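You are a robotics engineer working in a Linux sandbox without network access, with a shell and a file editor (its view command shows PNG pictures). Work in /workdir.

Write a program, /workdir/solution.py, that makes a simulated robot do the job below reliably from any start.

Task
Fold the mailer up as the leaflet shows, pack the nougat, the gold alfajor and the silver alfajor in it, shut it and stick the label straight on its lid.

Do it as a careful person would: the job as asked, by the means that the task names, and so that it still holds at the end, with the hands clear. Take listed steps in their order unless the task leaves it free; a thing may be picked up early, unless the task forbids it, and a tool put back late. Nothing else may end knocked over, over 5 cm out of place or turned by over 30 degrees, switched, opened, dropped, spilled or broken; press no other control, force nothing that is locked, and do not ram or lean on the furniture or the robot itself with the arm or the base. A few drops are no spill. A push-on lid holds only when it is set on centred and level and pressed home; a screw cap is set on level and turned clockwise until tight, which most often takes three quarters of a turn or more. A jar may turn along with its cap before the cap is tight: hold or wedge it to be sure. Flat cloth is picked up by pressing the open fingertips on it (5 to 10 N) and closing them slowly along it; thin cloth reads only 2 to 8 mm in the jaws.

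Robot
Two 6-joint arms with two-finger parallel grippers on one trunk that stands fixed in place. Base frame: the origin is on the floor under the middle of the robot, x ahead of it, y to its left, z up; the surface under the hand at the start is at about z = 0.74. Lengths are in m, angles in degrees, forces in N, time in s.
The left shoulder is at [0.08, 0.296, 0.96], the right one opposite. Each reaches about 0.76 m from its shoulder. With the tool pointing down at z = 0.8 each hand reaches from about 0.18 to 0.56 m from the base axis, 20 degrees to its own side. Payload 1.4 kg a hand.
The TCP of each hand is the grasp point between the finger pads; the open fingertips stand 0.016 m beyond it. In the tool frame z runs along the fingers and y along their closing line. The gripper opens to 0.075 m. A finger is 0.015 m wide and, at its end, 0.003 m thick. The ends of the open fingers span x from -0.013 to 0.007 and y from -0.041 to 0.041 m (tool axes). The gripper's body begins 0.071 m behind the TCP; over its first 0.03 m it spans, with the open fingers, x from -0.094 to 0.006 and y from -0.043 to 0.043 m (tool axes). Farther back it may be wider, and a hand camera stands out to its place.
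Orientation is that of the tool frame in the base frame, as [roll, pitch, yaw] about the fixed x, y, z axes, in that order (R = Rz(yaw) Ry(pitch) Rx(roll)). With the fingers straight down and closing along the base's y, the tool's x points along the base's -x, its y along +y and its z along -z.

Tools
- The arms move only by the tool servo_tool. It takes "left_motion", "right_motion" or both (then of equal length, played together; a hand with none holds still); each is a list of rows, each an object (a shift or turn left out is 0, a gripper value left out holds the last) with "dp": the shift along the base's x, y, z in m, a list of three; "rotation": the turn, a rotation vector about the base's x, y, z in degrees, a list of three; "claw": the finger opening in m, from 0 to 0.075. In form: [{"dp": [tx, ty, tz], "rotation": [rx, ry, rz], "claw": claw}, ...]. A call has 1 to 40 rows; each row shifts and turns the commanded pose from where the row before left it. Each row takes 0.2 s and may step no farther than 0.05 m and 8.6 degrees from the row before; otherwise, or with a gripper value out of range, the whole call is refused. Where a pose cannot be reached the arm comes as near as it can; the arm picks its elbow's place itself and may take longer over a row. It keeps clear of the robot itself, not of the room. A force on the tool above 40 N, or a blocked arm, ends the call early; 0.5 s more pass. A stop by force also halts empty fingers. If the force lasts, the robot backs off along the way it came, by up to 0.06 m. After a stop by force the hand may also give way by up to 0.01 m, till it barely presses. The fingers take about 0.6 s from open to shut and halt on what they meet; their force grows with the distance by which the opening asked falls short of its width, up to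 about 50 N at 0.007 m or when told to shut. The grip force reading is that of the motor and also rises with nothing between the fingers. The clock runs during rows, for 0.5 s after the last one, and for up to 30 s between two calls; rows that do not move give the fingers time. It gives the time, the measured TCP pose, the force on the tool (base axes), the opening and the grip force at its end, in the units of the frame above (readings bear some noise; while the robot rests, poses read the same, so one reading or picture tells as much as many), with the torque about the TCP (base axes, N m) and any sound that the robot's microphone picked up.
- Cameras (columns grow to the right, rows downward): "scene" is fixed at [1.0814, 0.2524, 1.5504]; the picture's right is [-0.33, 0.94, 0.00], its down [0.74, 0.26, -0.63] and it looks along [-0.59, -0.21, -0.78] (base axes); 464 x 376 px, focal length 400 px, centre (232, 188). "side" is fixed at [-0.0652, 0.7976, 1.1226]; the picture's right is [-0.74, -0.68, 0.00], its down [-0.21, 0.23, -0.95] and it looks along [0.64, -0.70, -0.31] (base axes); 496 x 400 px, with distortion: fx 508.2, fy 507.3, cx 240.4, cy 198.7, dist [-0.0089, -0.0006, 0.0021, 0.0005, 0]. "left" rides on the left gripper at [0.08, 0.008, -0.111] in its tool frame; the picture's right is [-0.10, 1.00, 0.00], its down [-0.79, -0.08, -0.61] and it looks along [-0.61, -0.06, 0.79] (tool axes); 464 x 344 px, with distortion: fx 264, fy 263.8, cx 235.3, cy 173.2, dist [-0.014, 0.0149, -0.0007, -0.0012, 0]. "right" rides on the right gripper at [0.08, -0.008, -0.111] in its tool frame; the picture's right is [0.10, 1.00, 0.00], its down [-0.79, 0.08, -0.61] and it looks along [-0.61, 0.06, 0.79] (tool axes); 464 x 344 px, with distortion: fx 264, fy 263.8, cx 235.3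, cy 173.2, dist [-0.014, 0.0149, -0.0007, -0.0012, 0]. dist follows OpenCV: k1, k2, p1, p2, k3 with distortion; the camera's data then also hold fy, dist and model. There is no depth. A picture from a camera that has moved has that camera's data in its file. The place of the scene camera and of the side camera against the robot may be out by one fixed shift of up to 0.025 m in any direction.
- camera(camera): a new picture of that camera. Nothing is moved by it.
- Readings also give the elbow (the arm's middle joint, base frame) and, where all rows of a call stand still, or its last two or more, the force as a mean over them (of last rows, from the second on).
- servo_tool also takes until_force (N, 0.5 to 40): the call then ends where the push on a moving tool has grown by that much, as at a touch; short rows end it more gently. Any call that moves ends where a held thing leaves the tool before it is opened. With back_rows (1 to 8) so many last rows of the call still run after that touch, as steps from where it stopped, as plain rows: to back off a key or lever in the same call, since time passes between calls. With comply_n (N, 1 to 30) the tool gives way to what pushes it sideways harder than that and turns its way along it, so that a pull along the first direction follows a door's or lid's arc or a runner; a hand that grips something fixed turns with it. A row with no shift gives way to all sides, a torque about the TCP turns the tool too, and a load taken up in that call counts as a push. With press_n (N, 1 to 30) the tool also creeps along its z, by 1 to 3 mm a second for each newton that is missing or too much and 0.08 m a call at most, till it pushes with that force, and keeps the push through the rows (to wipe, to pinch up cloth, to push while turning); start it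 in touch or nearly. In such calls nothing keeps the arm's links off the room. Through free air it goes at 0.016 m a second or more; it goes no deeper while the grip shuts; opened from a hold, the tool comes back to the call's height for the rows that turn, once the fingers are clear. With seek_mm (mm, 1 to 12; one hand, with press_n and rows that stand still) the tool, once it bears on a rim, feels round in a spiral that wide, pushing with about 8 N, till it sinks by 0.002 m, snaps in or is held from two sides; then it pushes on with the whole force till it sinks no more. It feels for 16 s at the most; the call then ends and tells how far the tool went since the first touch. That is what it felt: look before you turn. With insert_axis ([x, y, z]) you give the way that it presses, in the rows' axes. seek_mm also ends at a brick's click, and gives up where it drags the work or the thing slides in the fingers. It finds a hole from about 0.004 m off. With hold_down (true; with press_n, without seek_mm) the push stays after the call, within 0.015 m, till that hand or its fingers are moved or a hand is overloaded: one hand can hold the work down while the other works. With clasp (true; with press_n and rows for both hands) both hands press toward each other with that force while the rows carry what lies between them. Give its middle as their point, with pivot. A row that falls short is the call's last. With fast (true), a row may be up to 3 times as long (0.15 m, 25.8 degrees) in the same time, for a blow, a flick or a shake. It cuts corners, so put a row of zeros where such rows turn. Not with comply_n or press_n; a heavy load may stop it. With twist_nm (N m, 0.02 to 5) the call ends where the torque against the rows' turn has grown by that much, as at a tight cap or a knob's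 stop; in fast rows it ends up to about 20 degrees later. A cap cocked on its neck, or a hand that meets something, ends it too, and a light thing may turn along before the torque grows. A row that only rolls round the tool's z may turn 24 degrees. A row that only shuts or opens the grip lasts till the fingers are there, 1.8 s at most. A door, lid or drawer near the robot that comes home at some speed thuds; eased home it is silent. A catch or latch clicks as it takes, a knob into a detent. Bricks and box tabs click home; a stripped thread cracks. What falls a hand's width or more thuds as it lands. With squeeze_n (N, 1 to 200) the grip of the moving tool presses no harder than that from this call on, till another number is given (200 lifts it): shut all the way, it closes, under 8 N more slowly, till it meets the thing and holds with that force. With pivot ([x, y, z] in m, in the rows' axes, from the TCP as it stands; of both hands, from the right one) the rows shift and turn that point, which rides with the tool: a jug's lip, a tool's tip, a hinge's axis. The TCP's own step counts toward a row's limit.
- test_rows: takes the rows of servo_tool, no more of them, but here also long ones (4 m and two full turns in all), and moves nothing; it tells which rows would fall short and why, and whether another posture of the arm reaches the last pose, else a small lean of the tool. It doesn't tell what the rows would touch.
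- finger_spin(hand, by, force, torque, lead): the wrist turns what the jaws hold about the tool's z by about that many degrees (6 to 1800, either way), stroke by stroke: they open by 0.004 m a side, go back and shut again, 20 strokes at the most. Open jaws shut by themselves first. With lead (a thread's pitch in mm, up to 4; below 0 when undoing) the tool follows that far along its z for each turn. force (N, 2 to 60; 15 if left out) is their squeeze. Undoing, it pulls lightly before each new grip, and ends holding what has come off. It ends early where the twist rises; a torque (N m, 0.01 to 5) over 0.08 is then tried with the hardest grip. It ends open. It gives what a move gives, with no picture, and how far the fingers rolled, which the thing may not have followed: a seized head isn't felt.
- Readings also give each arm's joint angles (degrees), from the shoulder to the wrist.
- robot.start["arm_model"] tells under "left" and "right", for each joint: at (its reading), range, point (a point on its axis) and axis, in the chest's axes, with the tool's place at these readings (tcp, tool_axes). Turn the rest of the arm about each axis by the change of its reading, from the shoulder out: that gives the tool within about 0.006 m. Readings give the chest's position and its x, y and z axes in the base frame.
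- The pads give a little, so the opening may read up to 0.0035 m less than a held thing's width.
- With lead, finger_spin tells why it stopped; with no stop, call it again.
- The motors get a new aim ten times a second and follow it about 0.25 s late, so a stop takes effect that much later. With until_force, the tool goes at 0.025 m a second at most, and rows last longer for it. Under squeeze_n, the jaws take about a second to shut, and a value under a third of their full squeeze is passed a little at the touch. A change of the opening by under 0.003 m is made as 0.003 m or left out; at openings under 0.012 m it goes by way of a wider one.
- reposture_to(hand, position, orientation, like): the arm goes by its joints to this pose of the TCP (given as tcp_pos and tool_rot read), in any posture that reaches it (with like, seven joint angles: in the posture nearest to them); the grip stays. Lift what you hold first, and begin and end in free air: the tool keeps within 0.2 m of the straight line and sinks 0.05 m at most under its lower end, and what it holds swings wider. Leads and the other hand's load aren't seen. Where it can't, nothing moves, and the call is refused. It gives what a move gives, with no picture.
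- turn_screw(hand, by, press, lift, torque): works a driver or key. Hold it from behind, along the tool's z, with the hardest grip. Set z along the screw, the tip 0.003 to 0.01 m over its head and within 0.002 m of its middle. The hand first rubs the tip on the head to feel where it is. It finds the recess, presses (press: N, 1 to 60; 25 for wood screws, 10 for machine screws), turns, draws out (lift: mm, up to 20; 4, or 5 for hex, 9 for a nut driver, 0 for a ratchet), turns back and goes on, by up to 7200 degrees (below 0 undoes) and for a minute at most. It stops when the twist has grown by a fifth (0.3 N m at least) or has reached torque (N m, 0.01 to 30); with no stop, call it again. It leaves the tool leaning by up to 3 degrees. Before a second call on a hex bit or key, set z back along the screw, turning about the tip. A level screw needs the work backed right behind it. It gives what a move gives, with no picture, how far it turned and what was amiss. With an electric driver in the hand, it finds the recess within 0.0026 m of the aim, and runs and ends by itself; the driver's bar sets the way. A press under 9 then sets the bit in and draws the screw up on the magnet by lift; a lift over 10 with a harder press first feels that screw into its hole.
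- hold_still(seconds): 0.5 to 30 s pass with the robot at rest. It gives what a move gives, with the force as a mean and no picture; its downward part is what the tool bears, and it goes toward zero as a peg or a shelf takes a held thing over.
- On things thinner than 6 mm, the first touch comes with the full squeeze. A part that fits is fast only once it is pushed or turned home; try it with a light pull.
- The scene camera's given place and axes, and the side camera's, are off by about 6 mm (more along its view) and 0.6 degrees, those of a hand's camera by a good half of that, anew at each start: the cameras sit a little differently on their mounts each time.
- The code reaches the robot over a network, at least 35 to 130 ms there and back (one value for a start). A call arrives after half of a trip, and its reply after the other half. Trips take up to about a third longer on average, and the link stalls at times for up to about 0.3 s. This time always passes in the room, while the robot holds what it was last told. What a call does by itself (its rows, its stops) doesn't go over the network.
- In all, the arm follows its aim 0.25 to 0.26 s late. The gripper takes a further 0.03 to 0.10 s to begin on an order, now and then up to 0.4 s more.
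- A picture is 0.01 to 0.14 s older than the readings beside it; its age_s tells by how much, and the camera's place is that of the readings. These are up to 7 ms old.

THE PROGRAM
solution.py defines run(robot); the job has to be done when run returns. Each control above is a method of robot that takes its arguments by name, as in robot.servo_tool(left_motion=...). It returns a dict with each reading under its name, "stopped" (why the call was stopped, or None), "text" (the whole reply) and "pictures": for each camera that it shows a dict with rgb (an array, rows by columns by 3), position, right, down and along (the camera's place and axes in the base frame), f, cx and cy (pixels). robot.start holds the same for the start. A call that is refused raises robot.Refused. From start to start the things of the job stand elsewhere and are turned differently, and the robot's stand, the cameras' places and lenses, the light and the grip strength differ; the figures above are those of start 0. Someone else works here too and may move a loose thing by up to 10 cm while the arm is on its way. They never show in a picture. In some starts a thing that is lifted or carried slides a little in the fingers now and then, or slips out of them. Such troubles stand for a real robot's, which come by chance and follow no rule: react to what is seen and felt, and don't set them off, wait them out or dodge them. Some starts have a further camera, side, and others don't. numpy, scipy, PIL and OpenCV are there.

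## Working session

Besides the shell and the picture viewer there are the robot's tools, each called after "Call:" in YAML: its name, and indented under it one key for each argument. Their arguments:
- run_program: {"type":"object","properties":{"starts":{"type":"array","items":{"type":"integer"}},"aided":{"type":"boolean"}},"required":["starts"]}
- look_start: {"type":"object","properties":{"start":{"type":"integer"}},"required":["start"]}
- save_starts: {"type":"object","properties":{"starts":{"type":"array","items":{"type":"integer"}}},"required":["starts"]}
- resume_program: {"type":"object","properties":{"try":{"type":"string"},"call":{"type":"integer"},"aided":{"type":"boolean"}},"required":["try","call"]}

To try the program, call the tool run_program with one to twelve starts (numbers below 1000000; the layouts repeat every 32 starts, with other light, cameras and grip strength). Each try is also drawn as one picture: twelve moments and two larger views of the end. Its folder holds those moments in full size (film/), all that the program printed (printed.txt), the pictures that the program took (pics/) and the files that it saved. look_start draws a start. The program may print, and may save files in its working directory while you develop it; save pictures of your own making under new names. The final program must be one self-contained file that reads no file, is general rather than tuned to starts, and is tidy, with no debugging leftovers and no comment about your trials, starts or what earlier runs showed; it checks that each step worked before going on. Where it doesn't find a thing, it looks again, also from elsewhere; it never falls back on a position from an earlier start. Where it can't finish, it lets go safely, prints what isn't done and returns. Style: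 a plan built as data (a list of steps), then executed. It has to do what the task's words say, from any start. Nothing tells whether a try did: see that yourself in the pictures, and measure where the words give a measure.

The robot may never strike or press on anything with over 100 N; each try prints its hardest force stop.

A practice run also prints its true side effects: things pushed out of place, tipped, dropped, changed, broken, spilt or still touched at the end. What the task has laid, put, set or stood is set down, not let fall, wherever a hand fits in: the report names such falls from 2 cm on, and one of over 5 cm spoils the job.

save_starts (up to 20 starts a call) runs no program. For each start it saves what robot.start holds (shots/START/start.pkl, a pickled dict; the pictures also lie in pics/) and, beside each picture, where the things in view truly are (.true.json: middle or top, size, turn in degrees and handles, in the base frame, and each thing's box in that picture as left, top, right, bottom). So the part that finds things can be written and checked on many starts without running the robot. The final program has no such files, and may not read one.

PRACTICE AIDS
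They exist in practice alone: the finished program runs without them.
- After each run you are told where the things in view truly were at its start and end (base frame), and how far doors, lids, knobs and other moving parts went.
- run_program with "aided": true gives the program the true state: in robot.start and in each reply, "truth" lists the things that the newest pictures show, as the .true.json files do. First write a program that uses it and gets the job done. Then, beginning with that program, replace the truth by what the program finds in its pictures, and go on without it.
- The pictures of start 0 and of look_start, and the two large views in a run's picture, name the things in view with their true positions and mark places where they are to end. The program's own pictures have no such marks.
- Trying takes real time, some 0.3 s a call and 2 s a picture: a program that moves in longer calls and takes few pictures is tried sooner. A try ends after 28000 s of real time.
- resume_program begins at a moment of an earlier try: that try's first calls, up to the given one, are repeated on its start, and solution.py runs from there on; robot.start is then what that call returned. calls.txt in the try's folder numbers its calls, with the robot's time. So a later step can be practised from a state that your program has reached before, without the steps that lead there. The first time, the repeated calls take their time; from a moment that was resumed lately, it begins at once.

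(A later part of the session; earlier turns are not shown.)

```bash
cd /workdir; cat src/h_fold.py exp/steps.py exp/drive.py
```

```text
# ---------------------------------------------------------------- holding the mailer

NO_FORCE = np.zeros(3)
TILT = 10.0


def tool_at(point, axes, spot):
    """The pose that puts a spot of the tool at a point."""
    return pose(point - turned(axes, spot), axes)


def section(height):
    """The corners of the shut fingers' cross section at that height over their tips."""
    heights, *sizes = np.array(FINGER_SECTIONS)[::-1].T
    back, front, thick = (np.interp(TIP - height, heights, size) for size in sizes)
    return np.array(box_corners((back, front), (-thick, thick), (TIP - height,)))


def foremost(axes, direction, corners=section(0)):
    """The spot of the shut fingertips that stands out most in a direction."""
    reach = turned(np.swapaxes(axes, -1, -2), direction) @ corners.T
    weight = np.exp((reach - reach.max(-1, keepdims=True)) / 0.0005)
    return weight @ corners / weight.sum(-1, keepdims=True)


def on_panel(mailer, panel, u, v, w=0.0):
    return apply(mailer.poses()[INDEX[panel]], np.stack(np.broadcast_arrays(u, v, w), -1))


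def scaled(amount, direction):
    return np.asarray(amount)[..., None] * direction


def stop_of(script, phase, hand):
    return next(moment.stops[hand] for moment in reversed(script) if moment.phase == phase and hand in moment.stops)


class Press:
    """Holds a flat panel down with the shut fingertips."""

    def __init__(self, panel, us, vs):
        self.panel, self.us, self.vs = panel, us, vs

    def ranges(self, hand):
        return {"hold u": self.us, "hold v": self.vs, "hold heading": (-140, 140), "hold pitch": (-10, 10, 50), "hold roll": (-35, 0, 35)}

    def script(self, job, p, hand):
        """Where the hand starts, and the moments up to the hold."""
        mailer = job.mailer
        axes = facing(yaw_of(mailer.frame) + p["hold heading"], p["hold pitch"], p["hold roll"])
        point = on_panel(mailer, self.panel, p["hold u"], p["hold v"], CARD / 2)
        down = Stop(tool_at(point, axes, foremost(axes, -EZ)), 0.0, -10 * EZ)
        return down.but(EZ * 0.04, force=NO_FORCE), [Moment("hold", mailer, {hand: down})]

    def take(self, job, script, hand):
        down = stop_of(script, "hold", hand)
        job.rig.move({hand: down.but(EZ * 0.006, force=NO_FORCE)}, 0.08)
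        job.rig.move({hand: [down.but(force=NO_FORCE), down]}, 0.03)

    def leave(self, job, script, hand):
        down = stop_of(script, "hold", hand).but(force=NO_FORCE)
        job.rig.move({hand: [down, down.but(EZ * 0.01), down.but(EZ * 0.04)]}, 0.08)


class Slide:
    """Drags the flat blank under the open fingertips until its front wall juts out over the table's edge."""

    tries = 4

    def done(self, job):
        return job.overhang() > 0.018

    def ways(self, job):
        return [(hand,) for hand in sorted(job.rig.hands.values(), key=lambda hand: -hand.side * job.mailer.frame[1, 3])]

    def ranges(self, job, hand):
        return {"heading": (-130, 130), "pitch": (0, 10, 45), "u": (-0.01, 0.02, 0.02)}

    def script(self, job, p, hand):
        mailer, goal = job.mailer, job.place_for_blank()
        axes = facing(yaw_of(mailer.frame) + p["heading"], p["pitch"])
        down = Stop(tool_at(on_panel(mailer, "base", p["u"], 0, CARD / 2), axes, vec(0.007, 0, TIP)), 0.05, -5 * EZ)
        there = down.carried(goal @ inv(mailer.frame)).but(-EX * 0.012, force=-5 * EZ - 3 * EX)
        return [Moment("start", mailer, {hand: down.but(EZ * 0.04, force=NO_FORCE)}), Moment("down", mailer, {hand: down.but(EZ * 0.005, force=NO_FORCE)}),
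                Moment("press", mailer, {hand: down.but(force=NO_FORCE)}), Moment("press", mailer, {hand: down}),
                Moment("drag", mailer, {hand: down.but(-EX * 0.005, force=there.force)}),
                Moment("drag", Mailer(goal), {hand: there}), Moment("up", Mailer(goal), {hand: there.but(force=NO_FORCE)}),
                Moment("up", Mailer(goal), {hand: there.but(EZ * 0.06, force=NO_FORCE)})]

    def run(self, job, script, hand):
        script = script()
        job.play(script, "down", 0.08)
        job.play(script, "press", 0.03)
        job.play(script, "drag", 0.03)
        job.mailer = job.mailer.moved(hand.tool() @ inv(stop_of(script, "press", hand).tool))
        job.mailer.frame = pose((*job.mailer.frame[:2, 3], TABLE + CARD / 2), rot(EZ, yaw_of(job.mailer.frame)))
        job.play(script, "up", 0.08)
        job.look(shift=0.02, turn=5, reach=40)


# ---------------------------------------------------------------- folding

FULL_FOLD = 141.0
DWELL = 7.0


def set_after(peak):
    """The angle that a crease keeps after it was held at the peak."""
    return 0.63 * (peak - 10)


def outward(panel):
    return np.array(PANELS[panel][2] + (0,), float)


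def hands_for(job, name):
    """The named hand, or both with the nearer one first."""
    hands = job.rig.hands
    return [hands[name]] if name else sorted(hands.values(), key=lambda hand: -hand.side * job.mailer.frame[1, 3])


def crease_heading(panel, flip):
    """The heading along a crease of the flat blank, with the panel on the hand's left (flip 1) or right."""
    out = outward(panel)
    return wrap(math.degrees(math.atan2(out[1], out[0])) - 90 * flip)


def flips(job, hand, panel):
    """The flips that the hand's wrist can turn to, the easier one first."""
    turn = {flip: abs(wrap(yaw_of(job.mailer.frame) + crease_heading(panel, flip) - bearing(hand, job.mailer.frame[:3, 3]))) for flip in (1, -1)}
    return sorted((flip for flip in turn if turn[flip] < 130), key=turn.get)


def length_of(panel):
    """How far a panel reaches from its crease, without its tabs."""
    return (OUTLINES[INDEX[panel]] - CREASE_POINT[INDEX[panel]]).dot(outward(panel)).max() - 0.004 * panel.endswith("inner")


class Pry:
    """Raises a panel off the table with one hand: a fingertip presses at the crease,
    the other finger's pad grips the panel's edge, and the hand rolls over. Part of the bend stays."""

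    SQUEEZE, PRESS, tries = 7.0, 12.0, 8

    def __init__(self, panel, hand, along, rolls, enough):
        self.panel, self.hand, self.along, self.rolls, self.enough = panel, hand, along, rolls, enough

    def done(self, job):
        return job.mailer[self.panel] > self.enough

    def ways(self, job):
        return [(hand, flip, roll) for roll in self.rolls for hand in hands_for(job, self.hand) for flip in flips(job, hand, self.panel)]

    def ranges(self, job, *way):
        return {"side": (-1, 1), "along": self.along, "pitch": (-12, 2, 14), "end pitch": (-25, 2, 40), "tilt": (0.4, 1.4)}

    def script(self, job, p, hand, flip, roll):
        mailer, out, i = job.mailer, outward(self.panel), INDEX[self.panel]
        frame, begin = mailer.frame[:3, :3], max(mailer[self.panel], 0)
        reach = length_of(self.panel) * math.cos(math.radians(begin))
        opening = min(0.075, reach + 0.009)
        spare = float(np.clip(opening - reach, 0.0045, 0.007))
        tilt = math.degrees(CARD / opening) + p["tilt"] if begin < 5 else 0.0
        along = p["along"] * (np.sign(p["side"]) if self.panel == "front" else 1)
        pivot = apply(mailer.frame, CREASE_POINT[i] + scaled(along, np.abs(np.cross(out, EZ))) + out * (reach + spare - opening) + EZ * CARD / 2)

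        def stop(angle, claw):
            pitch = p["pitch"] + (p["end pitch"] - p["pitch"]) * max(0.0, angle - 12) / (roll - 12)
            axes = frame @ rot(CREASE_AXIS[i], angle - tilt) @ facing(crease_heading(self.panel, flip), pitch)
            tip = np.stack(np.broadcast_arrays(np.clip(pitch * 0.002, -0.007, 0.007), -flip * claw / 2, TIP), -1)
            return Stop(tool_at(pivot, axes, tip), claw, -self.PRESS * EZ, ("all", "table"), tip)

        down, left = stop(0, opening), mailer.folded({self.panel: set_after(begin + roll)})
        off = stop(roll, opening).but(force=NO_FORCE)
        return [Moment("start", mailer, {hand: down.but(EZ * 0.045, force=NO_FORCE, touch=(self.panel,))}),
                Moment("near", mailer, {hand: down.but(EZ * 0.007, force=NO_FORCE)}),
                Moment("press", mailer, {hand: down.but(force=NO_FORCE)}), Moment("press", mailer, {hand: down}),
                *(Moment("roll", mailer.folded({self.panel: begin + angle}), {hand: stop(angle, opening - spare - 0.002)}) for angle in np.linspace(0, roll, 6)[1:]),
                Moment("leave", left, {hand: off}), Moment("leave", left, {hand: off.but(EZ * 0.012)}),
                Moment("leave", left, {hand: stop(roll / 2, opening).but(EZ * 0.05, force=NO_FORCE)})]

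    def run(self, job, script, hand, flip, roll):
        script, rig = script(), job.rig
        opening = stop_of(script, "press", hand).claw
        empty = opening - 0.021
        job.play(script, "near", 0.08)
        rig.settle([hand], 0.001, 2)
        job.play(script, "press", 0.03)
        rig.grip(hand, empty, squeeze_n=self.SQUEEZE)
        trace("  opening", hand.opening, opening)  #dev
        if hand.opening > empty + 0.003:
            job.play(script, "roll", 0.08, jaws=False)
            if hand.opening > empty + 0.003:
                rig.wait(4.0)
                job.mailer = script[-1].mailer
            trace("  opening", hand.opening)  #dev
            rig.grip(hand, opening, squeeze_n=200)
            job.play(script, "leave", 0.1)
        else:
            rig.move({hand: [hand.held().but(force=NO_FORCE), script[0].stops[hand]]}, 0.08, squeeze_n=200)
        job.look({self.panel: range(0, 50, 8)}, shift=0.01)


def pinching(shape, panel, u, v, aim, flip):
    """The tool's pose with the fingers on either face of a panel. Their tips are at (u, v) of the blank, and they point along aim in it."""
    axes = rot(EZ, aim) @ np.array([flip * EY, flip * EZ, EX]).T
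    return shape.poses()[INDEX[panel]] @ tool_at(np.stack(np.broadcast_arrays(u, v, 0.0), -1), axes, EZ * TIP)


def shapes_between(one, other, step=22.0):
    count = max(1, math.ceil(np.abs(other.angles - one.angles).sum() / step))
    return [Mailer(one.frame, one.angles + (other.angles - one.angles) * k / count) for k in range(1, count + 1)]


class Carry:
    """Pinches a raised panel and carries it round until the creases have the angles of the peak, then eases it back.
    The other hand holds the mailer, or else this one presses it down."""

    MARGIN, tries = 0.009, 3

    def __init__(self, panel, hand, spot, aims, lags, peak, enough, holds=None, keep=False):
        self.panel, self.hand, self.spot, self.aims, self.lags, self.keep = panel, hand, spot, aims, lags, keep
        self.peak, self.holds, self.enough, self.crease = peak, holds, enough, next(iter(peak))

    def done(self, job):
        return job.mailer[self.crease] > self.enough

    def ways(self, job):
        return [(hand, flip, lag) for lag in self.lags for hand in hands_for(job, self.hand) for flip in (1, -1)]

    def ranges(self, job, hand, flip, lag):
        return {"u": self.spot[0], "v": self.spot[1], "aim": self.aims, **(self.holds.ranges(job.other(hand)) if self.holds else {})}

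    def rest(self, mailer):
        return mailer.folded({name: max(set_after(angle), mailer[name]) for name, angle in self.peak.items()})

    def script(self, job, p, hand, flip, lag):
        mailer, rest, i = job.mailer, self.rest(job.mailer), INDEX[self.panel]
        taken, peak = mailer.folded({self.panel: mailer[self.panel] + lag}), mailer.folded(self.peak)
        radius = (np.stack(np.broadcast_arrays(p["u"], p["v"], 0.0), -1) - CREASE_POINT[i]) @ outward(self.panel)
        force = NO_FORCE if self.holds or job.kept else -6 * EZ
        hinge = INDEX[self.crease]
        anchor, axis = apply(mailer.poses()[hinge], CREASE_POINT[hinge]), mailer.poses()[hinge, :3, :3] @ CREASE_AXIS[hinge]

        def grip(shape):
            tool = pinching(shape, self.panel, p["u"], p["v"], p["aim"], flip)
            foot = anchor + scaled((tool[..., :3, 3] - anchor) @ axis, axis)
            return Stop(tool, 0.0, force, (self.panel,), turned(np.swapaxes(tool[..., :3, :3], -1, -2), foot - tool[..., :3, 3]))

        near, far = radius * math.sin(math.radians(lag)), length_of(self.panel) * math.sin(math.radians(lag))
        around = grip(taken).but(scaled((near + far) / -2, taken.poses()[i, :3, 2]), claw=far - near + 2 * self.MARGIN + CARD, force=NO_FORCE)
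        loose = grip(rest).but(claw=2 * self.MARGIN, force=NO_FORCE)
        clear = length_of(self.panel) - radius + 0.012 if self.lags[0] else 0.045
        start, hold = {hand: around.back(clear)}, []
        if self.holds:
            start[job.other(hand)], hold = self.holds.script(job, p, job.other(hand))
        there = [Moment("start", mailer, start), *hold, Moment("around", mailer, {hand: around}),
                 Moment("shut", taken, {hand: grip(taken).but(force=NO_FORCE)}), Moment("fold", taken, {hand: grip(taken)}),
                 *(Moment("fold", shape, {hand: grip(shape)}) for shape in shapes_between(taken, peak))]
        if self.keep:
            return there + [Moment("hold", peak, {hand: grip(peak).but(force=-10 * EZ)})]
        return there + [*(Moment("ease", shape, {hand: grip(shape)}) for shape in shapes_between(peak, rest, 35)),
                        Moment("ease", rest, {hand: loose.but(claw=0.0)}), Moment("leave", rest, {hand: loose}), Moment("leave", rest, {hand: loose.back(clear)})]

    def run(self, job, script, hand, flip, lag):
        script, rig = script(), job.rig
        if self.holds:
            self.holds.take(job, script, job.other(hand))
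        job.play(script, "around", 0.06)
        job.play(script, "shut", 0.02)
        rig.grip(hand, 0.0)
        trace("  opening", hand.opening)  #dev
        for moment in script * STEPWISE:  #dev
            moment.phase == "fold" and job.play([moment], "fold", 0.08)  #dev
        STEPWISE or job.play(script, "fold", 0.08)
        if self.keep:
            job.play(script, "hold", 0.05)
            job.kept = [hand]
        else:
            rig.wait(DWELL)
            show_move(job, "dwell", [hand])  #dev
            job.play(script, "ease", 0.1)
            rig.grip(hand, 2 * self.MARGIN)
            job.play(script, "leave", 0.08)
        job.mailer = script[-1].mailer
        if self.holds:
            self.holds.leave(job, script, job.other(hand))
        job.look({name: range(0, 100, 10) for name in self.peak}, shift=0.015, turn=4, reach=32)


class Roll:
    """Rolls a raised side strip over the ears with the open jaws: one fingertip pushes the outer wall upright and backs it,
    the other takes the inner wall round, and the jaws squeeze both till the tabs click home."""

    tries = 3

    def __init__(self, side):
        self.side, self.s = side, SIDES[side]
        self.parts = [f"{side} {part}" for part in ("outer", "top", "inner", "front ear", "back ear")]

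    def done(self, job):
        return job.mailer[self.parts[1]] + job.mailer[self.parts[2]] > 160

    def ways(self, job):
        return [(job.rig.hands[self.side],)]

    def ranges(self, job, hand):
        return {"u": (-0.012, 0.003, 0.015), "pitch": (15, 30, 45), "roll": (30, 45, 50)}

    def script(self, job, p, hand):
        mailer, s = job.mailer, self.s
        outer, top, inner, *ears = self.parts

        def section_of(shape, panel, v, w):
            """A point of the strip: how far inside the outer wall's crease, and how high."""
            _, v, z = apply(inv(shape.frame), shape.point(panel, 0, s * v, w))
            return vec(HALF_WIDTH - s * v, z)

        def stop(backing, folding, force=(0, 0)):
            """From the places of both fingertips, in the same terms."""
            (a, z), (across, up) = np.moveaxis((backing + folding) / 2, -1, 0), np.moveaxis(folding - backing, -1, 0)
            axes = rot(EX, -s * np.degrees(np.arctan2(up, across))) @ facing(0, p["pitch"])
            point = np.stack(np.broadcast_arrays(p["u"], s * (HALF_WIDTH - a), z), -1)
            return Stop(mailer.frame @ tool_at(point, axes, vec(0.004, 0, TIP)), np.hypot(across, up),
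                        mailer.frame[:3, :3] @ vec(0, -s * force[0], force[1]), self.parts)

        def shape(wall, fold):
            return mailer.folded({outer: wall, top: fold / 2, inner: fold / 2, **{ear: max(mailer[ear], wall) for ear in ears}})

        jaws = 0.05 * np.stack([np.cos(np.radians(p["roll"])), np.sin(np.radians(p["roll"]))], -1)
        off, on = (section_of(mailer, inner, 0.2, w) for w in (-0.02, -0.003))
        half, upright, locked = shape(max(mailer[outer] + 10, 62), 80), shape(90, 55), shape(90, 180)
        backs = [section_of(state, outer, 0.143, -0.0015) for state in (half, upright)]
        shut = stop(vec(-0.0015, 0.03), vec(0.0083, 0.03))
        return [Moment("start", mailer, {hand: stop(off - jaws, off).but(mailer.frame[:3, 1] * s * 0.01 + EZ * 0.03, touch=())}),
                Moment("near", mailer, {hand: stop(off - jaws, off)}), Moment("push", mailer, {hand: stop(on - jaws, on)}),
                Moment("push", half, {hand: stop(backs[0], backs[0] + jaws, (2, 0))}), Moment("push", upright, {hand: stop(backs[1], backs[1] + jaws, (3, 0))}),
                Moment("roll", shape(90, 90), {hand: stop(vec(-0.0015, 0.057), vec(0.05, 0.078), (2, -2))}),
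                Moment("roll", shape(90, 135), {hand: stop(vec(-0.0015, 0.04), vec(0.04, 0.043), (1, -3))}),
                Moment("roll", shape(90, 165), {hand: stop(vec(-0.0015, 0.032), vec(0.02, 0.032), (0, -2))}),
                Moment("roll", locked, {hand: shut}), Moment("leave", locked, {hand: shut.but(claw=0.026)}),
                Moment("leave", locked, {hand: shut.but(EZ * 0.065, claw=0.026)})]

    def run(self, job, script, hand):
        script, rig = script(), job.rig
        job.play(script, "near", 0.06)
        for moment in script * STEPWISE:  #dev
            moment.phase in ("push", "roll") and (job.play([moment], moment.phase, 0.04), rig.view("scene"))  #dev
        STEPWISE or job.play(script, "push roll", 0.04)
        rig.grip(hand, 0.0)
        trace("  opening", hand.opening, angles(rig))  #dev
        rig.wait(2.0)
        rig.grip(hand, 0.026)
        job.play(script, "leave", 0.08)
        job.mailer = script[-1].mailer
        job.look({self.parts[2]: range(0, 90, 15)}, shift=0.01, turn=3, reach=24)


class Release:
    """The hand that has kept hold lets go."""

    def done(self, job):
        return not job.kept

    def perform(self, job):
        hand, rig = job.kept.pop(), job.rig
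        rig.move({hand: Stop(hand.goal)}, 0.05)
        rig.grip(hand, hand.opening + 0.016)
        rig.move({hand: Stop(hand.goal).but(EZ * 0.06)}, 0.08)
        show_move(job, "release", [hand])  #dev
        job.look({"back": range(50, 95, 8)})


class Keep:
    """One hand pinches a finished side wall and keeps the mailer pressed down."""

    def __init__(self, side):
        self.side = side

    def done(self, job):
        return bool(job.kept)

    def ways(self, job):
        return [(job.rig.hands[self.side],)]

    def ranges(self, job, hand):
        return {"u": (-0.015, 0, 0.015), "pitch": (15, 30, 45)}

    def script(self, job, p, hand):
        point = np.stack(np.broadcast_arrays(p["u"], hand.side * (HALF_WIDTH - 0.0034), 0.045), -1)
        parts = Roll(self.side).parts
        around = Stop(job.mailer.frame @ tool_at(point, facing(0, p["pitch"]), EZ * TIP), 0.028, touch=parts)
        return [Moment("start", job.mailer, {hand: around.but(EZ * 0.055)}), Moment("around", job.mailer, {hand: around}),
                Moment("hold", job.mailer, {hand: around.but(claw=0.0, force=-10 * EZ)})]

    def run(self, job, script, hand):
        script = script()
        job.play(script, "around", 0.08)
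        job.rig.grip(hand, 0.0)
        job.play(script, "hold", 0.05)
        job.kept = [hand]
def span(side,*values): return sorted(SIDES[side]*v for v in values)
ON_BASE=Press("base",(-0.03,0.04),(-0.2,0.2))
def front_ear(side): return Carry(side+" front ear",None,((-0.108,-0.102,-0.095),span(side,0.1,0.108,0.118)),span(side,-50,0,20),(0,25),{side+" front ear":FULL_FOLD},72,ON_BASE)
def back_ear(side): return [Pry(side+" back ear",None,(0.075,0.085,0.098),(56,46,38),40),
   Carry(side+" back ear",None,((0.075,0.088,0.105),span(side,0.095,0.1,0.105)),span(side,-135,-90,-45),(22,32),{side+" back ear":FULL_FOLD},72)]
def strip(side): return [Pry(side+" inner",side,(-0.008,0,0.008),(56,46,38),36),
   Carry(side+" inner",side,((-0.012,0,0.012),span(side,0.195,0.2,0.21)),span(side,-135,-90,-45),(20,30),{side+" outer":90,side+" inner":25},40),Roll(side)]
def by_ear(peak,enough,keep): return Carry("left back ear","left",((0.085,0.095,0.105),(0.098,0.103,0.11)),(-150,-45),(0,),{"back":peak,"left back ear":88},enough,keep=keep)
STEPS=[Slide(),
       Pry("front",None,(0.025,0.04,0.06),(48,40,32),33),
       Carry("front",None,((-0.1,-0.09,-0.08),(-0.06,0.06)),(-50,0,50),(22,32),{"front":FULL_FOLD},72),
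       front_ear("left"),front_ear("right"),*back_ear("right"),*back_ear("left"),
       by_ear(62,25,False),by_ear(88,80,True),*strip("right"),Release(),Keep("right"),*strip("left"),Release()
       ]
TRIES=1
TRIES=1

def run(robot):
    if FROM is None:
        rig=Rig(Counted(robot)); job=Job(rig); T=all_truth(rig.robot)
        job.mailer=calibrate(rig); true_fixtures(job,T); save(job,'0'); first=0
    else:
        job=load(robot,'/workdir/runs/%s_start%d/state_%s.pkl'%(FROM[0],start_number(),FROM[1])); first=int(FROM[1])
    job.edge=job.mailer.frame[0,3]-EDGES[start_number()%32] if not hasattr(job,'edge') else job.edge
    for k in range(first,UNTIL):
        try:
            for attempt in range(getattr(STEPS[k],'tries',TRIES)):
                if STEPS[k].done(job): break
                STEPS[k].perform(job) if hasattr(STEPS[k],'perform') else job.perform(STEPS[k])
            if not STEPS[k].done(job): raise Unfinished('not done')
        except Unfinished as e: print('UNFINISHED',k,e); break
        save(job,str(k+1))

EDGES=[.112,.112,.104,.1,.11,.132,.126,.18,.166,.166,.202,.146,.206,.118,.162,.116,.13,.148,.13,.1,.106,.148,.132,.134,.178,.152,.136,.138,.19,.13,.124,.142]
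```

```bash
cd /workdir; cat src/c_vision.py devhead.py exp/offline.py
```

```text
# ---------------------------------------------------------------- pictures

def box_corners(xs, ys, zs):
    return [(x, y, z) for x in xs for y in ys for z in zs]


# A finger's cross sections in the tool frame: z, least x, greatest x, thickness.
FINGER_SECTIONS = [(0.016, -0.007, 0.007, 0.003), (-0.011, -0.028, 0.007, 0.007), (-0.045, -0.056, 0.008, 0.020),
                   (-0.064, -0.098, 0.008, 0.024), (-0.080, -0.098, 0.008, 0.024)]


def gripper_pieces(opening):
    """Convex pieces of a gripper in its tool frame; the last two are the camera and its boom."""
    pieces = []
    for s in (1, -1):
        rings = [box_corners((back, front), (s * opening / 2, s * (opening / 2 + thick)), (z,))
                 for z, back, front, thick in FINGER_SECTIONS]
        pieces += [a + b for a, b in zip(rings, rings[1:])]
    pieces.append(box_corners((-0.096, 0.007), (-0.043, 0.043), (-0.071, -0.098)))
    pieces.append(box_corners((-0.096, -0.014), (-0.030, 0.030), (-0.098, -0.200)))
    pieces.append(box_corners((-0.014, 0.085), (-0.013, 0.013), (-0.118, -0.138)))
    pieces.append(box_corners((0.078, 0.112), (-0.022, 0.022), (-0.102, -0.136)))
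    return [np.array(p) for p in pieces]


def sample(image, xy):
    """Bilinear samples of an image at an array (rows, columns, 2) of pixel places."""
    return cv2.remap(image, xy.astype(np.float32), None, cv2.INTER_LINEAR, borderMode=cv2.BORDER_REPLICATE)


class View:
    """A picture with the camera's pose, how uncertain that pose is, and what the robot hides in it."""

    def __init__(self, picture):
        self.rgb = picture["rgb"].astype(np.float32)
        self.height, self.width = self.rgb.shape[:2]
        self.focal = vec(picture["f"], picture.get("fy", picture["f"]))
        self.centre = vec(picture["cx"], picture["cy"])
        self.dist = np.array(picture.get("dist", np.zeros(5)), float)
        u, _, vt = np.linalg.svd(np.array([picture["right"], picture["down"], picture["along"]]).T)
        self.given = pose(picture["position"], u @ vt)
        self.expect(self.given, np.diag([0.015] * 3 + [0.012] * 3) ** 2)
        smooth = cv2.GaussianBlur(self.rgb, (0, 0), 0.7)
        self.green = np.log((smooth[..., 1] + 8) / (smooth[..., 0] + 8))
        self.card_green = 0.53
        self.hidden = np.zeros((self.height, self.width), np.uint8)

    def expect(self, camera, covariance):
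        self.prior, self.pose, self.covariance = camera, camera.copy(), covariance

    @property
    def teal(self):
        """About 1 on the card, 0 on grey things and below 0 on wood."""
        return 1 + (self.green - np.float32(self.card_green)) / np.float32(0.5)

    def project(self, points):
        """Pixel places and depths."""
        local = (np.atleast_2d(points) - self.pose[:3, 3]) @ self.pose[:3, :3]
        depth = local[:, 2]
        x, y = np.clip(local[:, :2] / np.maximum(depth, 1e-3)[:, None], -3, 3).T
        k1, k2, p1, p2, k3 = self.dist
        r2 = np.minimum(x * x + y * y, 2.0)
        radial = 1 + r2 * (k1 + r2 * (k2 + r2 * k3))
        bent = np.c_[x * radial + 2 * p1 * x * y + p2 * (r2 + 2 * x * x), y * radial + p1 * (r2 + 2 * y * y) + 2 * p2 * x * y]
        return bent * self.focal + self.centre, depth

    def rays(self, pixels):
        """Directions in the base frame, of depth 1."""
        matrix = np.array([[self.focal[0], 0, self.centre[0]], [0, self.focal[1], self.centre[1]], [0, 0, 1]])
        flat = cv2.undistortPoints(np.asarray(pixels, float).reshape(-1, 1, 2), matrix, self.dist).reshape(-1, 2)
        return np.c_[flat, np.ones(len(flat))] @ self.pose[:3, :3].T

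    def on_level(self, pixels, z):
        rays = self.rays(pixels)
        return self.pose[:3, 3] + rays * ((z - self.pose[2, 3]) / rays[:, 2])[:, None]

    def within(self, pixels, border=0):
        return (pixels >= border).all(-1) & (pixels <= vec(self.width, self.height) - 1 - border).all(-1)

    def hide(self, corners, margin):
        """Marks what a convex body covers."""
        pixels, depth = self.project(corners)
        if depth.max() < 0.02:
            return
        near = depth > 0.01
        hull = cv2.convexHull(np.round(pixels[near]).astype(np.int32))
        cv2.fillConvexPoly(self.hidden, hull, 1)
        cv2.polylines(self.hidden, [hull], True, 1, int(np.clip(2 * margin * self.focal[0] / depth[near].mean(), 1, 80)))

    def steepness(self, points, normals):
        """How fast a pixel moves along its normal when the point moves."""
        local = (points - self.pose[:3, 3]) @ self.pose[:3, :3]
        n = normals * self.focal
        inner = np.c_[n, -(n * local[:, :2]).sum(1) / local[:, 2]] / local[:, 2:]
        return inner @ self.pose[:3, :3].T


def outline_in(view, poses):
    """The part of the mailer's silhouette that the view should show: panel, point, pixel and its outward normal."""
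    turned = poses[EDGE_OWNER, :3, :3]
    points = np.einsum("nij,nj->ni", turned, EDGE_POINT) + poses[EDGE_OWNER, :3, 3]
    outward, face = np.einsum("nij,nj->ni", turned, EDGE_NORMAL), turned[:, :, 2]
    eye = view.pose[:3, 3]
    sight = points - eye
    across = np.cross(np.cross(face, outward), sight)
    across *= (np.sign((across * outward).sum(1)) / (np.linalg.norm(across, axis=1) + 1e-12))[:, None]
    points = points + face * (np.sign((across * face).sum(1)) * CARD / 2)[:, None]
    pixels, depth = view.project(points)
    keep = view.within(pixels, 4) & (depth > 0.03)
    owner, points, pixels, depth, across, outward, face = (
        a[keep] for a in (EDGE_OWNER, points, pixels, depth, across, outward, face))
    pixel_size = (depth / view.focal[0])[:, None]
    along = view.project(points + np.cross(face, outward) * 1e-3)[0] - pixels
    normals = np.c_[-along[:, 1], along[:, 0]]
    length = np.linalg.norm(along, axis=1)
    normals /= (length + 1e-9)[:, None]
    normals *= np.sign(((view.project(points + across * 1e-3)[0] - pixels) * normals).sum(1))[:, None]
    weight = np.minimum(length * pixel_size[:, 0] / 1e-3, 1) * np.minimum(0.004 / pixel_size[:, 0] / 3, 1)
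    count = len(points)
    met = cast(poses, eye, np.vstack([points + across * pixel_size * k for k in (0.7, 3.0)]))[0]
    free = (met[:count] < 0) & (met[count:] < 0) & (weight > 0.05)
    return tuple(a[free] for a in (owner, points, pixels, normals, weight))


def find_rims(view, pixels, normals, reach):
    """How far along each normal the card really ends, and where such an end was found."""
    steps = np.arange(-reach - 3, reach + 3.01, 0.5)
    places = pixels[:, None] + steps[None, :, None] * normals[:, None]
    teal = sample(view.teal, places)
    unseen = (sample(view.hidden, places) > 0) | ~view.within(places)
    n = len(steps) - 12
    part = lambda a, k: a[:, 6 + k:6 + k + n]
    ends = (part(teal, 0) > 0.3) & (part(teal, 1) <= 0.3) & (part(teal, 5) < 0.25)
    ends &= np.maximum(part(teal, -3), part(teal, -6)) > 0.55
    ends &= ~(part(unseen, -4) | part(unseen, 0) | part(unseen, 5))
    distance = np.where(ends, np.abs(steps[6:6 + n]), np.inf)
    rows, best = np.arange(len(pixels)), distance.argmin(1)
    found = np.isfinite(distance[rows, best])
    window = best[:, None] + np.arange(13)
    colours = sample(view.rgb, places[rows[:, None], window])
    inside, outside = colours[:, 1], colours[:, 12]
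    change = outside - inside
    share = ((colours - inside[:, None]) * change[:, None]).sum(2) / ((change * change).sum(1)[:, None] + 1)
    last = 11 - np.argmax(share[:, 11::-1] < 0.5, axis=1)
    a, b = share[rows, last], share[rows, last + 1]
    offset = steps[best + last] + 0.5 * np.clip((0.5 - a) / (b - a + 1e-6), 0, 1)
    seen = ~unseen[:, len(steps) // 2 - 4:len(steps) // 2 + 6].any(1)
    return offset, found, seen


class Fit:
    """Moves a guess of the mailer and the cameras' poses until the outlines agree with the pictures."""

    def __init__(self, views, guess, shift=0.0, turn=0.0, slack=None):
        self.views, self.guess = views, guess
        self.mailer = guess.folded({})
        spread = np.zeros(len(NAMES))
        for name, degrees in (slack or {}).items():
            spread[INDEX[name]] = math.radians(degrees)
        self.spread = np.maximum(np.r_[shift, shift, math.radians(turn), spread[1:]], 1e-6)
        self.size = len(self.spread)
        self.covariance, self.agreement, self.support = None, [], np.zeros(len(NAMES))

    def drift(self):
        """How far the estimate has moved from the guess."""
        moved = gap(self.guess.frame, self.mailer.frame)
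        return np.concatenate([moved[[0, 1, 5]], np.radians(self.mailer.angles - self.guess.angles)[1:]]
                              + [gap(v.prior, v.pose) for v in self.views])

    def step(self, reach):
        poses = self.mailer.poses()
        total = self.size + 6 * len(self.views)
        prior = np.zeros((total, total))
        prior[:self.size, :self.size] = np.diag(self.spread ** -2)
        pivots = np.einsum("nij,nj->ni", poses[:, :3, :3], CREASE_POINT) + poses[:, :3, 3]
        axes = np.einsum("nij,nj->ni", poses[:, :3, :3], CREASE_AXIS)
        blocks, misses, weights = [np.zeros((0, total))], [np.zeros(0)], [np.zeros(0)]
        self.agreement, self.support = [], np.zeros(len(NAMES))
        for k, view in enumerate(self.views):
            own = slice(self.size + 6 * k, self.size + 6 * k + 6)
            prior[own, own] = np.linalg.inv(view.covariance)
            owner, points, pixels, normals, weight = outline_in(view, poses)
            if not len(points):
                self.agreement.append((0, 0))
                continue
            offset, found, seen = find_rims(view, pixels, normals, reach)
            close = found & (np.abs(offset) < 1.5)
            self.agreement.append((int(close.sum()), int((seen | close).sum())))
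            np.add.at(self.support, owner[close], 1)
            owner, points, normals = owner[found], points[found], normals[found]
            g = view.steepness(points, normals)
            rows = np.zeros((len(g), total))
            rows[:, :2] = g[:, :2]
            rows[:, 2] = np.cross(points - self.mailer.frame[:3, 3], g)[:, 2]
            lever = np.cross(axes[None], points[:, None] - pivots[None])
            rows[:, 3:self.size] = ((lever * g[:, None]).sum(2) * CARRIED[owner])[:, 1:]
            rows[:, own] = -np.c_[g, np.cross(points - view.pose[:3, 3], g)]
            blocks.append(rows)
            misses.append(offset[found])
            weights.append(weight[found])
        rows, miss, weight = np.vstack(blocks), np.concatenate(misses), np.concatenate(weights)
        scale, drift, change = max(0.7, reach / 4), self.drift(), np.zeros(total)
        for _ in range(3):
            robust = weight / (1 + ((miss - rows @ change) / scale) ** 2) / (2 * scale) ** 2
            normal = rows.T @ (rows * robust[:, None]) + prior
            change = np.linalg.solve(normal, rows.T @ (robust * miss) - prior @ drift)
        self.covariance = np.linalg.inv(normal)
        self.mailer.frame = nudge(self.mailer.frame, vec(change[0], change[1], 0, 0, 0, change[2]))
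        self.mailer.angles[1:] += np.degrees(change[3:self.size])
        for k, view in enumerate(self.views):
            view.pose = nudge(view.pose, change[self.size + 6 * k:self.size + 6 * k + 6])

    def run(self, reach=24):
        for r in (40, 40, 32, 24, 24, 16, 16, 12, 8, 8, 5, 5, 3, 3, 3):
            if r <= reach:
                self.step(r)
        return self

    def doubt(self, name):
        """Standard deviation of a crease's angle, in degrees."""
        return math.degrees(math.sqrt(self.covariance[2 + INDEX[name], 2 + INDEX[name]]))


def mismatch(views, mailer):
    """The area in m2 in which the views and the mailer's shape disagree on whether there is card."""
    area, poses = 0.0, mailer.poses()
    for view in views:
        drawn = np.zeros((view.height, view.width), np.uint8)
        for panel, outline in zip(poses, OUTLINES):
            pixels, depth = view.project(apply(panel, outline))
            if depth.min() > 0.02:
                cv2.fillPoly(drawn, [np.round(pixels * 4).astype(np.int32)], 1, shift=2)
        teal, seen = view.teal, view.hidden == 0
        wrong = (seen & (drawn > 0) & (teal < 0.15)).sum() + (seen & (drawn == 0) & (teal > 0.6)).sum()
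        area += wrong * (np.linalg.norm(view.pose[:3, 3] - mailer.frame[:3, 3]) / view.focal[0]) ** 2
    return area


FINGER_CONTOUR = np.array([(0.008, 0.0236, -0.055), (0.0066, 0.007, -0.0112), (0.0067, 0.0022, 0.0146),
                           (0.0067, -0.0004, 0.0146), (-0.0068, -0.0003, 0.0146), (-0.056, 0.0018, -0.045)])


def mount_from_fingers(views, nominal, opening):
    """The camera's true pose in the tool frame, from where its own fingers show in these views."""
    points, tangents = [], []
    for s in (1, -1):
        corners = FINGER_CONTOUR * (1, s, 1) + (0, s * opening / 2, 0)
        for a, b, count in zip(corners, corners[1:], (12, 8, 3, 5, 12)):
            points += [a + (b - a) * (k + 0.5) / count for k in range(count)]
            tangents += [unit(b - a)] * count
    points, tangents = np.array(points), np.array(tangents)
    slopes = [[cv2.Sobel(np.log(v.rgb + 8), cv2.CV_32F, *d) for d in ((1, 0), (0, 1))] for v in views]
    lens = copy.copy(views[0])
    spread = vec(0.0022, 0.0022, 0.004, 0.003, 0.003, 0.003)

    def pixels(x, at=points):
        lens.pose = nominal @ pose(x[:3], rot_exp(x[3:]))
        return lens.project(at)[0]

    def contrast(places, normals):
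        return sum(np.sqrt(np.linalg.norm(sample(gx, places) * normals[..., :1] + sample(gy, places) * normals[..., 1:], axis=2))
                   for gx, gy in slopes)

    x = np.zeros(6)
    start = pixels(x)
    along = pixels(x, points + tangents * 1e-4) - start
    normals = np.c_[-along[:, 1], along[:, 0]] / np.linalg.norm(along, axis=1)[:, None]
    shifts = np.stack(np.meshgrid(*[np.arange(-20, 21.0)] * 2), -1).reshape(-1, 2)
    goal = np.vstack([start[part] + shifts[contrast(start[part] + shifts[:, None], normals[None, part]).sum(1).argmax()]
                      for part in (slice(0, 40), slice(40, 80))])
    x = least_squares(lambda x: np.r_[(pixels(x) - goal).ravel() / 4, x / spread], x).x
    for reach in (3, 2, 2):
        steps = np.arange(-reach, reach + 0.01, 0.25)
        now = pixels(x)
        strength = contrast(now[:, None] + steps[None, :, None] * normals[:, None], normals[:, None]) ** 2
        weight = np.maximum(strength - 0.6 * strength.max(1, keepdims=True), 0)
        weight *= np.abs(steps - steps[strength.argmax(1)][:, None]) < 1.6
        goal = now + normals * ((weight * steps).sum(1) / (weight.sum(1) + 1e-9))[:, None]
        x = least_squares(lambda x: np.r_[((pixels(x) - goal) * normals).sum(1) / 0.5, x / spread], x, loss="soft_l1").x
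    return nominal @ pose(x[:3], rot_exp(x[3:]))


def card_colour(view):
    """The greenest colour that covers a good part of the view, which is the card's; None if there is none."""
    red, green, blue = view.rgb.transpose(2, 0, 1)
    likely = (green > 60) & (view.green > 0.33) & (blue < 1.3 * green) & (blue > 0.7 * green) & (view.hidden == 0)
    likely = cv2.erode(likely.astype(np.uint8), np.ones((5, 5), np.uint8)) > 0
    return float(np.percentile(view.green[likely], 55)) if likely.sum() > 800 else None


def find_blank(views, level):
    """A rough frame of the flat blank, by laying its shape over the table as the views show it."""
    cell = 0.005
    xs, ys = np.arange(-0.15, 1.15, cell), np.arange(-0.75, 0.85, cell)
    grid = np.stack(list(np.meshgrid(xs, ys, indexing="ij")) + [np.full((len(xs), len(ys)), level)], -1).reshape(-1, 3)
    votes = np.zeros((len(xs), len(ys)), np.float32)
    for view in views:
        pixels, depth = view.project(grid)
        pixels = pixels.reshape(len(xs), len(ys), 2)
        teal = sample(view.teal, pixels)
        seen = view.within(pixels) & (depth.reshape(teal.shape) > 0.05) & (sample(view.hidden, pixels) == 0)
        votes += seen * ((teal > 0.6) * 1.0 - (teal < -0.1) * 1.0).astype(np.float32)
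    half = 62
    offsets = np.stack(np.meshgrid(*[np.arange(-half, half + 1) * cell] * 2, indexing="ij"), -1)
    best = (-np.inf, None)
    for yaw in range(-180, 180, 3):
        shape = (sample((PANEL_MAP >= 0).astype(np.float32), (offsets @ rot(EZ, yaw)[:2, :2] - MAP_ORIGIN) / MAP_STEP))
        shape = 1.5 * shape - 0.5 * cv2.dilate(shape, np.ones((11, 11), np.uint8))
        _, score, _, (j, i) = cv2.minMaxLoc(cv2.matchTemplate(votes, shape, cv2.TM_CCORR))
        if score > best[0]:
            best = (score, pose((xs[i + half], ys[j + half], level), rot(EZ, yaw)))
    return best[1] if best[0] * cell ** 2 > 0.03 else None

# ---- development only
import pickle, os, time, json
np.set_printoptions(precision=4, suppress=True, linewidth=200)
T0 = time.time()
def trace(*a):
    print(*a, flush=True)
class Counted:
    """robot proxy which counts the calls"""
    def __init__(self, robot, n=0):
        self.r, self.n, self.start, self.Refused, self.truth, self.sounds = robot, n, robot.start, robot.Refused, {}, []
        self.note(robot.start)
    def note(self, rep):
        for t in rep.get('truth', []) or []: self.truth[t['name']] = t
        self.fresh = {t['name']: t for t in rep.get('truth', []) or []}
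    def __getattr__(self, k):
        if k.startswith('__'): raise AttributeError(k)
        def f(**kw):
            rep = getattr(self.r, k)(**kw); self.n += 1; self.note(rep)
            for line in rep['text'].split('\n'):
                if not line.startswith(('time', 'left_', 'right_', 'chest', 'left joints', 'right joints', 'taken', 'truth')) and k != 'camera':
                    trace('   [%d %s] %s' % (self.n, k, line[:220]))
            return rep
        return f
def save(obj, tag):
    rig = obj if isinstance(obj, Rig) else obj.rig
    r = rig.robot; rig.robot = None
    d = {'obj': obj, 'n': r.n, 'truth': r.truth}
    import copyreg, io
    class P(pickle.Pickler):
        def reducer_override(self, o):
            if type(o).__name__ in DEVCLASSES and not isinstance(o, type):
                return (getattr, (_Ref(type(o).__name__), 'blank'), o.__dict__)
            if isinstance(o, _Ref): return (__import__('operator').itemgetter(0), ([o],))
            return NotImplemented
        def persistent_id(self, o):
            return o.name if isinstance(o, _Ref) else None
    P(open('state_%s.pkl' % tag, 'wb')).dump(d); rig.robot = r
    trace('== saved', tag, 'call', r.n, 'sim %.0f' % rig.reply['time'], 'real %.0f' % (time.time() - T0))
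DEVCLASSES = ('Rig', 'Hand', 'Chain', 'Mailer', 'View', 'Job', 'Thing', 'Fit')
class _Ref:
    def __init__(self, name): self.name = name
    @property
    def blank(self): c = globals()[self.name]; return c.__new__(c)
def load_state(path):
    class U(pickle.Unpickler):
        def persistent_load(self, name): return _Ref(name)
    return U(open(path, 'rb')).load()
def load(robot, path):
    d = load_state(path); obj = d['obj']; rig = obj if isinstance(obj, Rig) else obj.rig
    rig.robot = Counted(robot, d['n']); rig.robot.truth = {**d['truth'], **rig.robot.truth}
    for h in rig.hands.values():
        if not hasattr(h,'load'): h.load=np.r_[h.force,0,0,0]
    if getattr(obj,'kept',0) is None: obj.kept=[]
    return obj
def short(n):
    return ''.join({'left':'L','right':'R','front':'f','back':'b','outer':'o','inner':'i','top':'t','ear':'e','wall':'','lid':'lid','wing':'w','tuck':'','flap':'flap','mailer':''}.get(w,w) for w in n.split())
def angles(rig):
    T=rig.robot.fresh; m=T.get('mailer')
    return ' '.join('%s%.0f'%(short(k),t['now']) for k,t in sorted(T.items()) if 'now' in t and abs(t['now'])>=0.5)+(' M%s %.0f'%(m['centre'],m['yaw']+90) if m else '')
def tip_at(point, axes, at=(0, 0, 0.0146)):
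    return pose(np.asarray(point) - axes @ np.asarray(at, float), axes)
TRUE_NAME={'front':'mailer front wall','back':'mailer back wall','lid':'mailer lid','flap':'mailer tuck flap'}
for _s in SIDES: TRUE_NAME.update({f'{_s} front ear':f'mailer {_s} front ear',f'{_s} back ear':f'mailer {_s} back ear',f'{_s} outer':f'mailer {_s} outer wall',f'{_s} top':f'mailer {_s} wall top',f'{_s} inner':f'mailer {_s} inner wall',f'{_s} wing':f'mailer {_s} lid wing'})
def true_pose(m): return pose([*m['centre'][:2],0.7415],rot(EZ,m['yaw']+90))
def report(job,fit):
    T=job.rig.robot.fresh; M=job.mailer; out=''
    if 'mailer' in T and hasattr(job,'to_mine'):
        g=gap(job.to_mine@true_pose(T['mailer']),M.frame); out='err %.1f %.1f %.1f'%(g[0]*1e3,g[1]*1e3,math.degrees(g[5]))
    for n in NAMES[1:]:
        t=T.get(TRUE_NAME[n],{}).get('now')
        if abs(M[n])>1 or (t and abs(t)>1.5): out+=' %s %.0f/%s'%(short(TRUE_NAME[n]),M[n],'?' if t is None else '%.0f'%t)
    trace('  look',fit.agreement,out)
def show_plan(job,action,plans,cost,worst,p,way):
    trace('PLAN',type(action).__name__,getattr(action,'panel',''),[getattr(w,'name',w) for w in way],'cost %.2f worst %.2f'%(cost,worst),len(plans),' '.join('%s=%.3g'%kv for kv in p.items()),'call',getattr(job.rig.robot,'n',0))
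    if worst>0.7:
        judge.verbose=max(0.7,worst-0.15); judge(action.script(job,p,*way),job.solids(),job.kept); judge.verbose=False
def true_fixtures(job,T):
    job.to_mine=X=job.mailer.frame@inv(true_pose(T['mailer']))
    for n in ('label feeder','label','nougat','gold alfajor','silver alfajor'):
        if n in T: job.fixtures[n]=(X@pose(T[n]['centre'],rot(EZ,T[n]['yaw'])),np.array(T[n]['size'])/2)
def upgrade(rig):
    for h in rig.hands.values():
        c=Chain(rig.robot.start['arm_model'][h.name],np.array(rig.robot.start['chest position'])) if 'arm_model' in rig.robot.start else None
        if not hasattr(h,'force'): h.force=np.zeros(3)

def culprits(placed,around):
    out=[]
    for h,(c,touch) in placed.items():
        v={n:float(crowding(c,{n:b},touch+('table',)).max()) for n,b in around.items()}; v['table']=float(crowding(c,{},touch).max())
        n=max(v,key=v.get)
        if v[n]>0.6: out.append(h.name[0]+':'+n)
    return out
def show_move(job,phases,paths):
    trace('  %-7s'%phases,' '.join('%s off%s F%s'%(h.name[0],(gap(h.goal,h.tool())[:3]@job.mailer.frame[:3,:3]*1e3).round().astype(int),(h.push()@job.mailer.frame[:3,:3]).round(1)) for h in paths).replace('  ',' '),angles(job.rig))
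def start_number():
    return int(os.getcwd().split('start')[-1])
def all_truth(robot):
    T={}
    import glob
    for f in glob.glob('/workdir/shots/%d/pics/*.true.json'%(start_number()%32)):
        for t in json.load(open(f))['things']: T.setdefault(t['name'],t)
    T.update(robot.truth); return T
STEPWISE=True
exec(open('/workdir/dev.py').read()); exec(open('/workdir/exp/steps.py').read())
def fake_job(s,x=0.39):
    st=start_of(s); T=truth_of(s)
    class R: start=st; Refused=Exception
    rig=Rig(R()); job=Job(rig); job.mailer=Mailer(true_pose(T['mailer'])); true_fixtures(job,T)
    if x: job.mailer.frame[0,3]=x
    return job
if __name__=='__main__':
  first,last=map(int,sys.argv[1].split(':'))
  for s in map(int,sys.argv[2:]):
    job=fake_job(s); print('start',s,job.mailer.frame[:2,3],round(yaw_of(job.mailer.frame)))
    for k,a in enumerate(STEPS[:last]):
        if k==0: continue
        if isinstance(a,Release): job.kept=[]; continue
        if k<first and not (getattr(a,'keep',0) or isinstance(a,(Keep,Roll))):
            job.mailer=job.mailer.folded({a.panel:a.enough+4}) if isinstance(a,Pry) else a.rest(job.mailer); continue
        for n in range(3):
            t=time.time(); worst,p,way=job.plan(a); sc=a.script(job,p,*way)
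            job.mailer=sc[-1].mailer
            for m in sc:
                for h,st in m.stops.items(): h.motor=h.solve(st.tool)[0]; h.goal=st.tool
            if getattr(a,'keep',0) or isinstance(a,Keep): job.kept=[way[0]]
            if a.done(job): break
```

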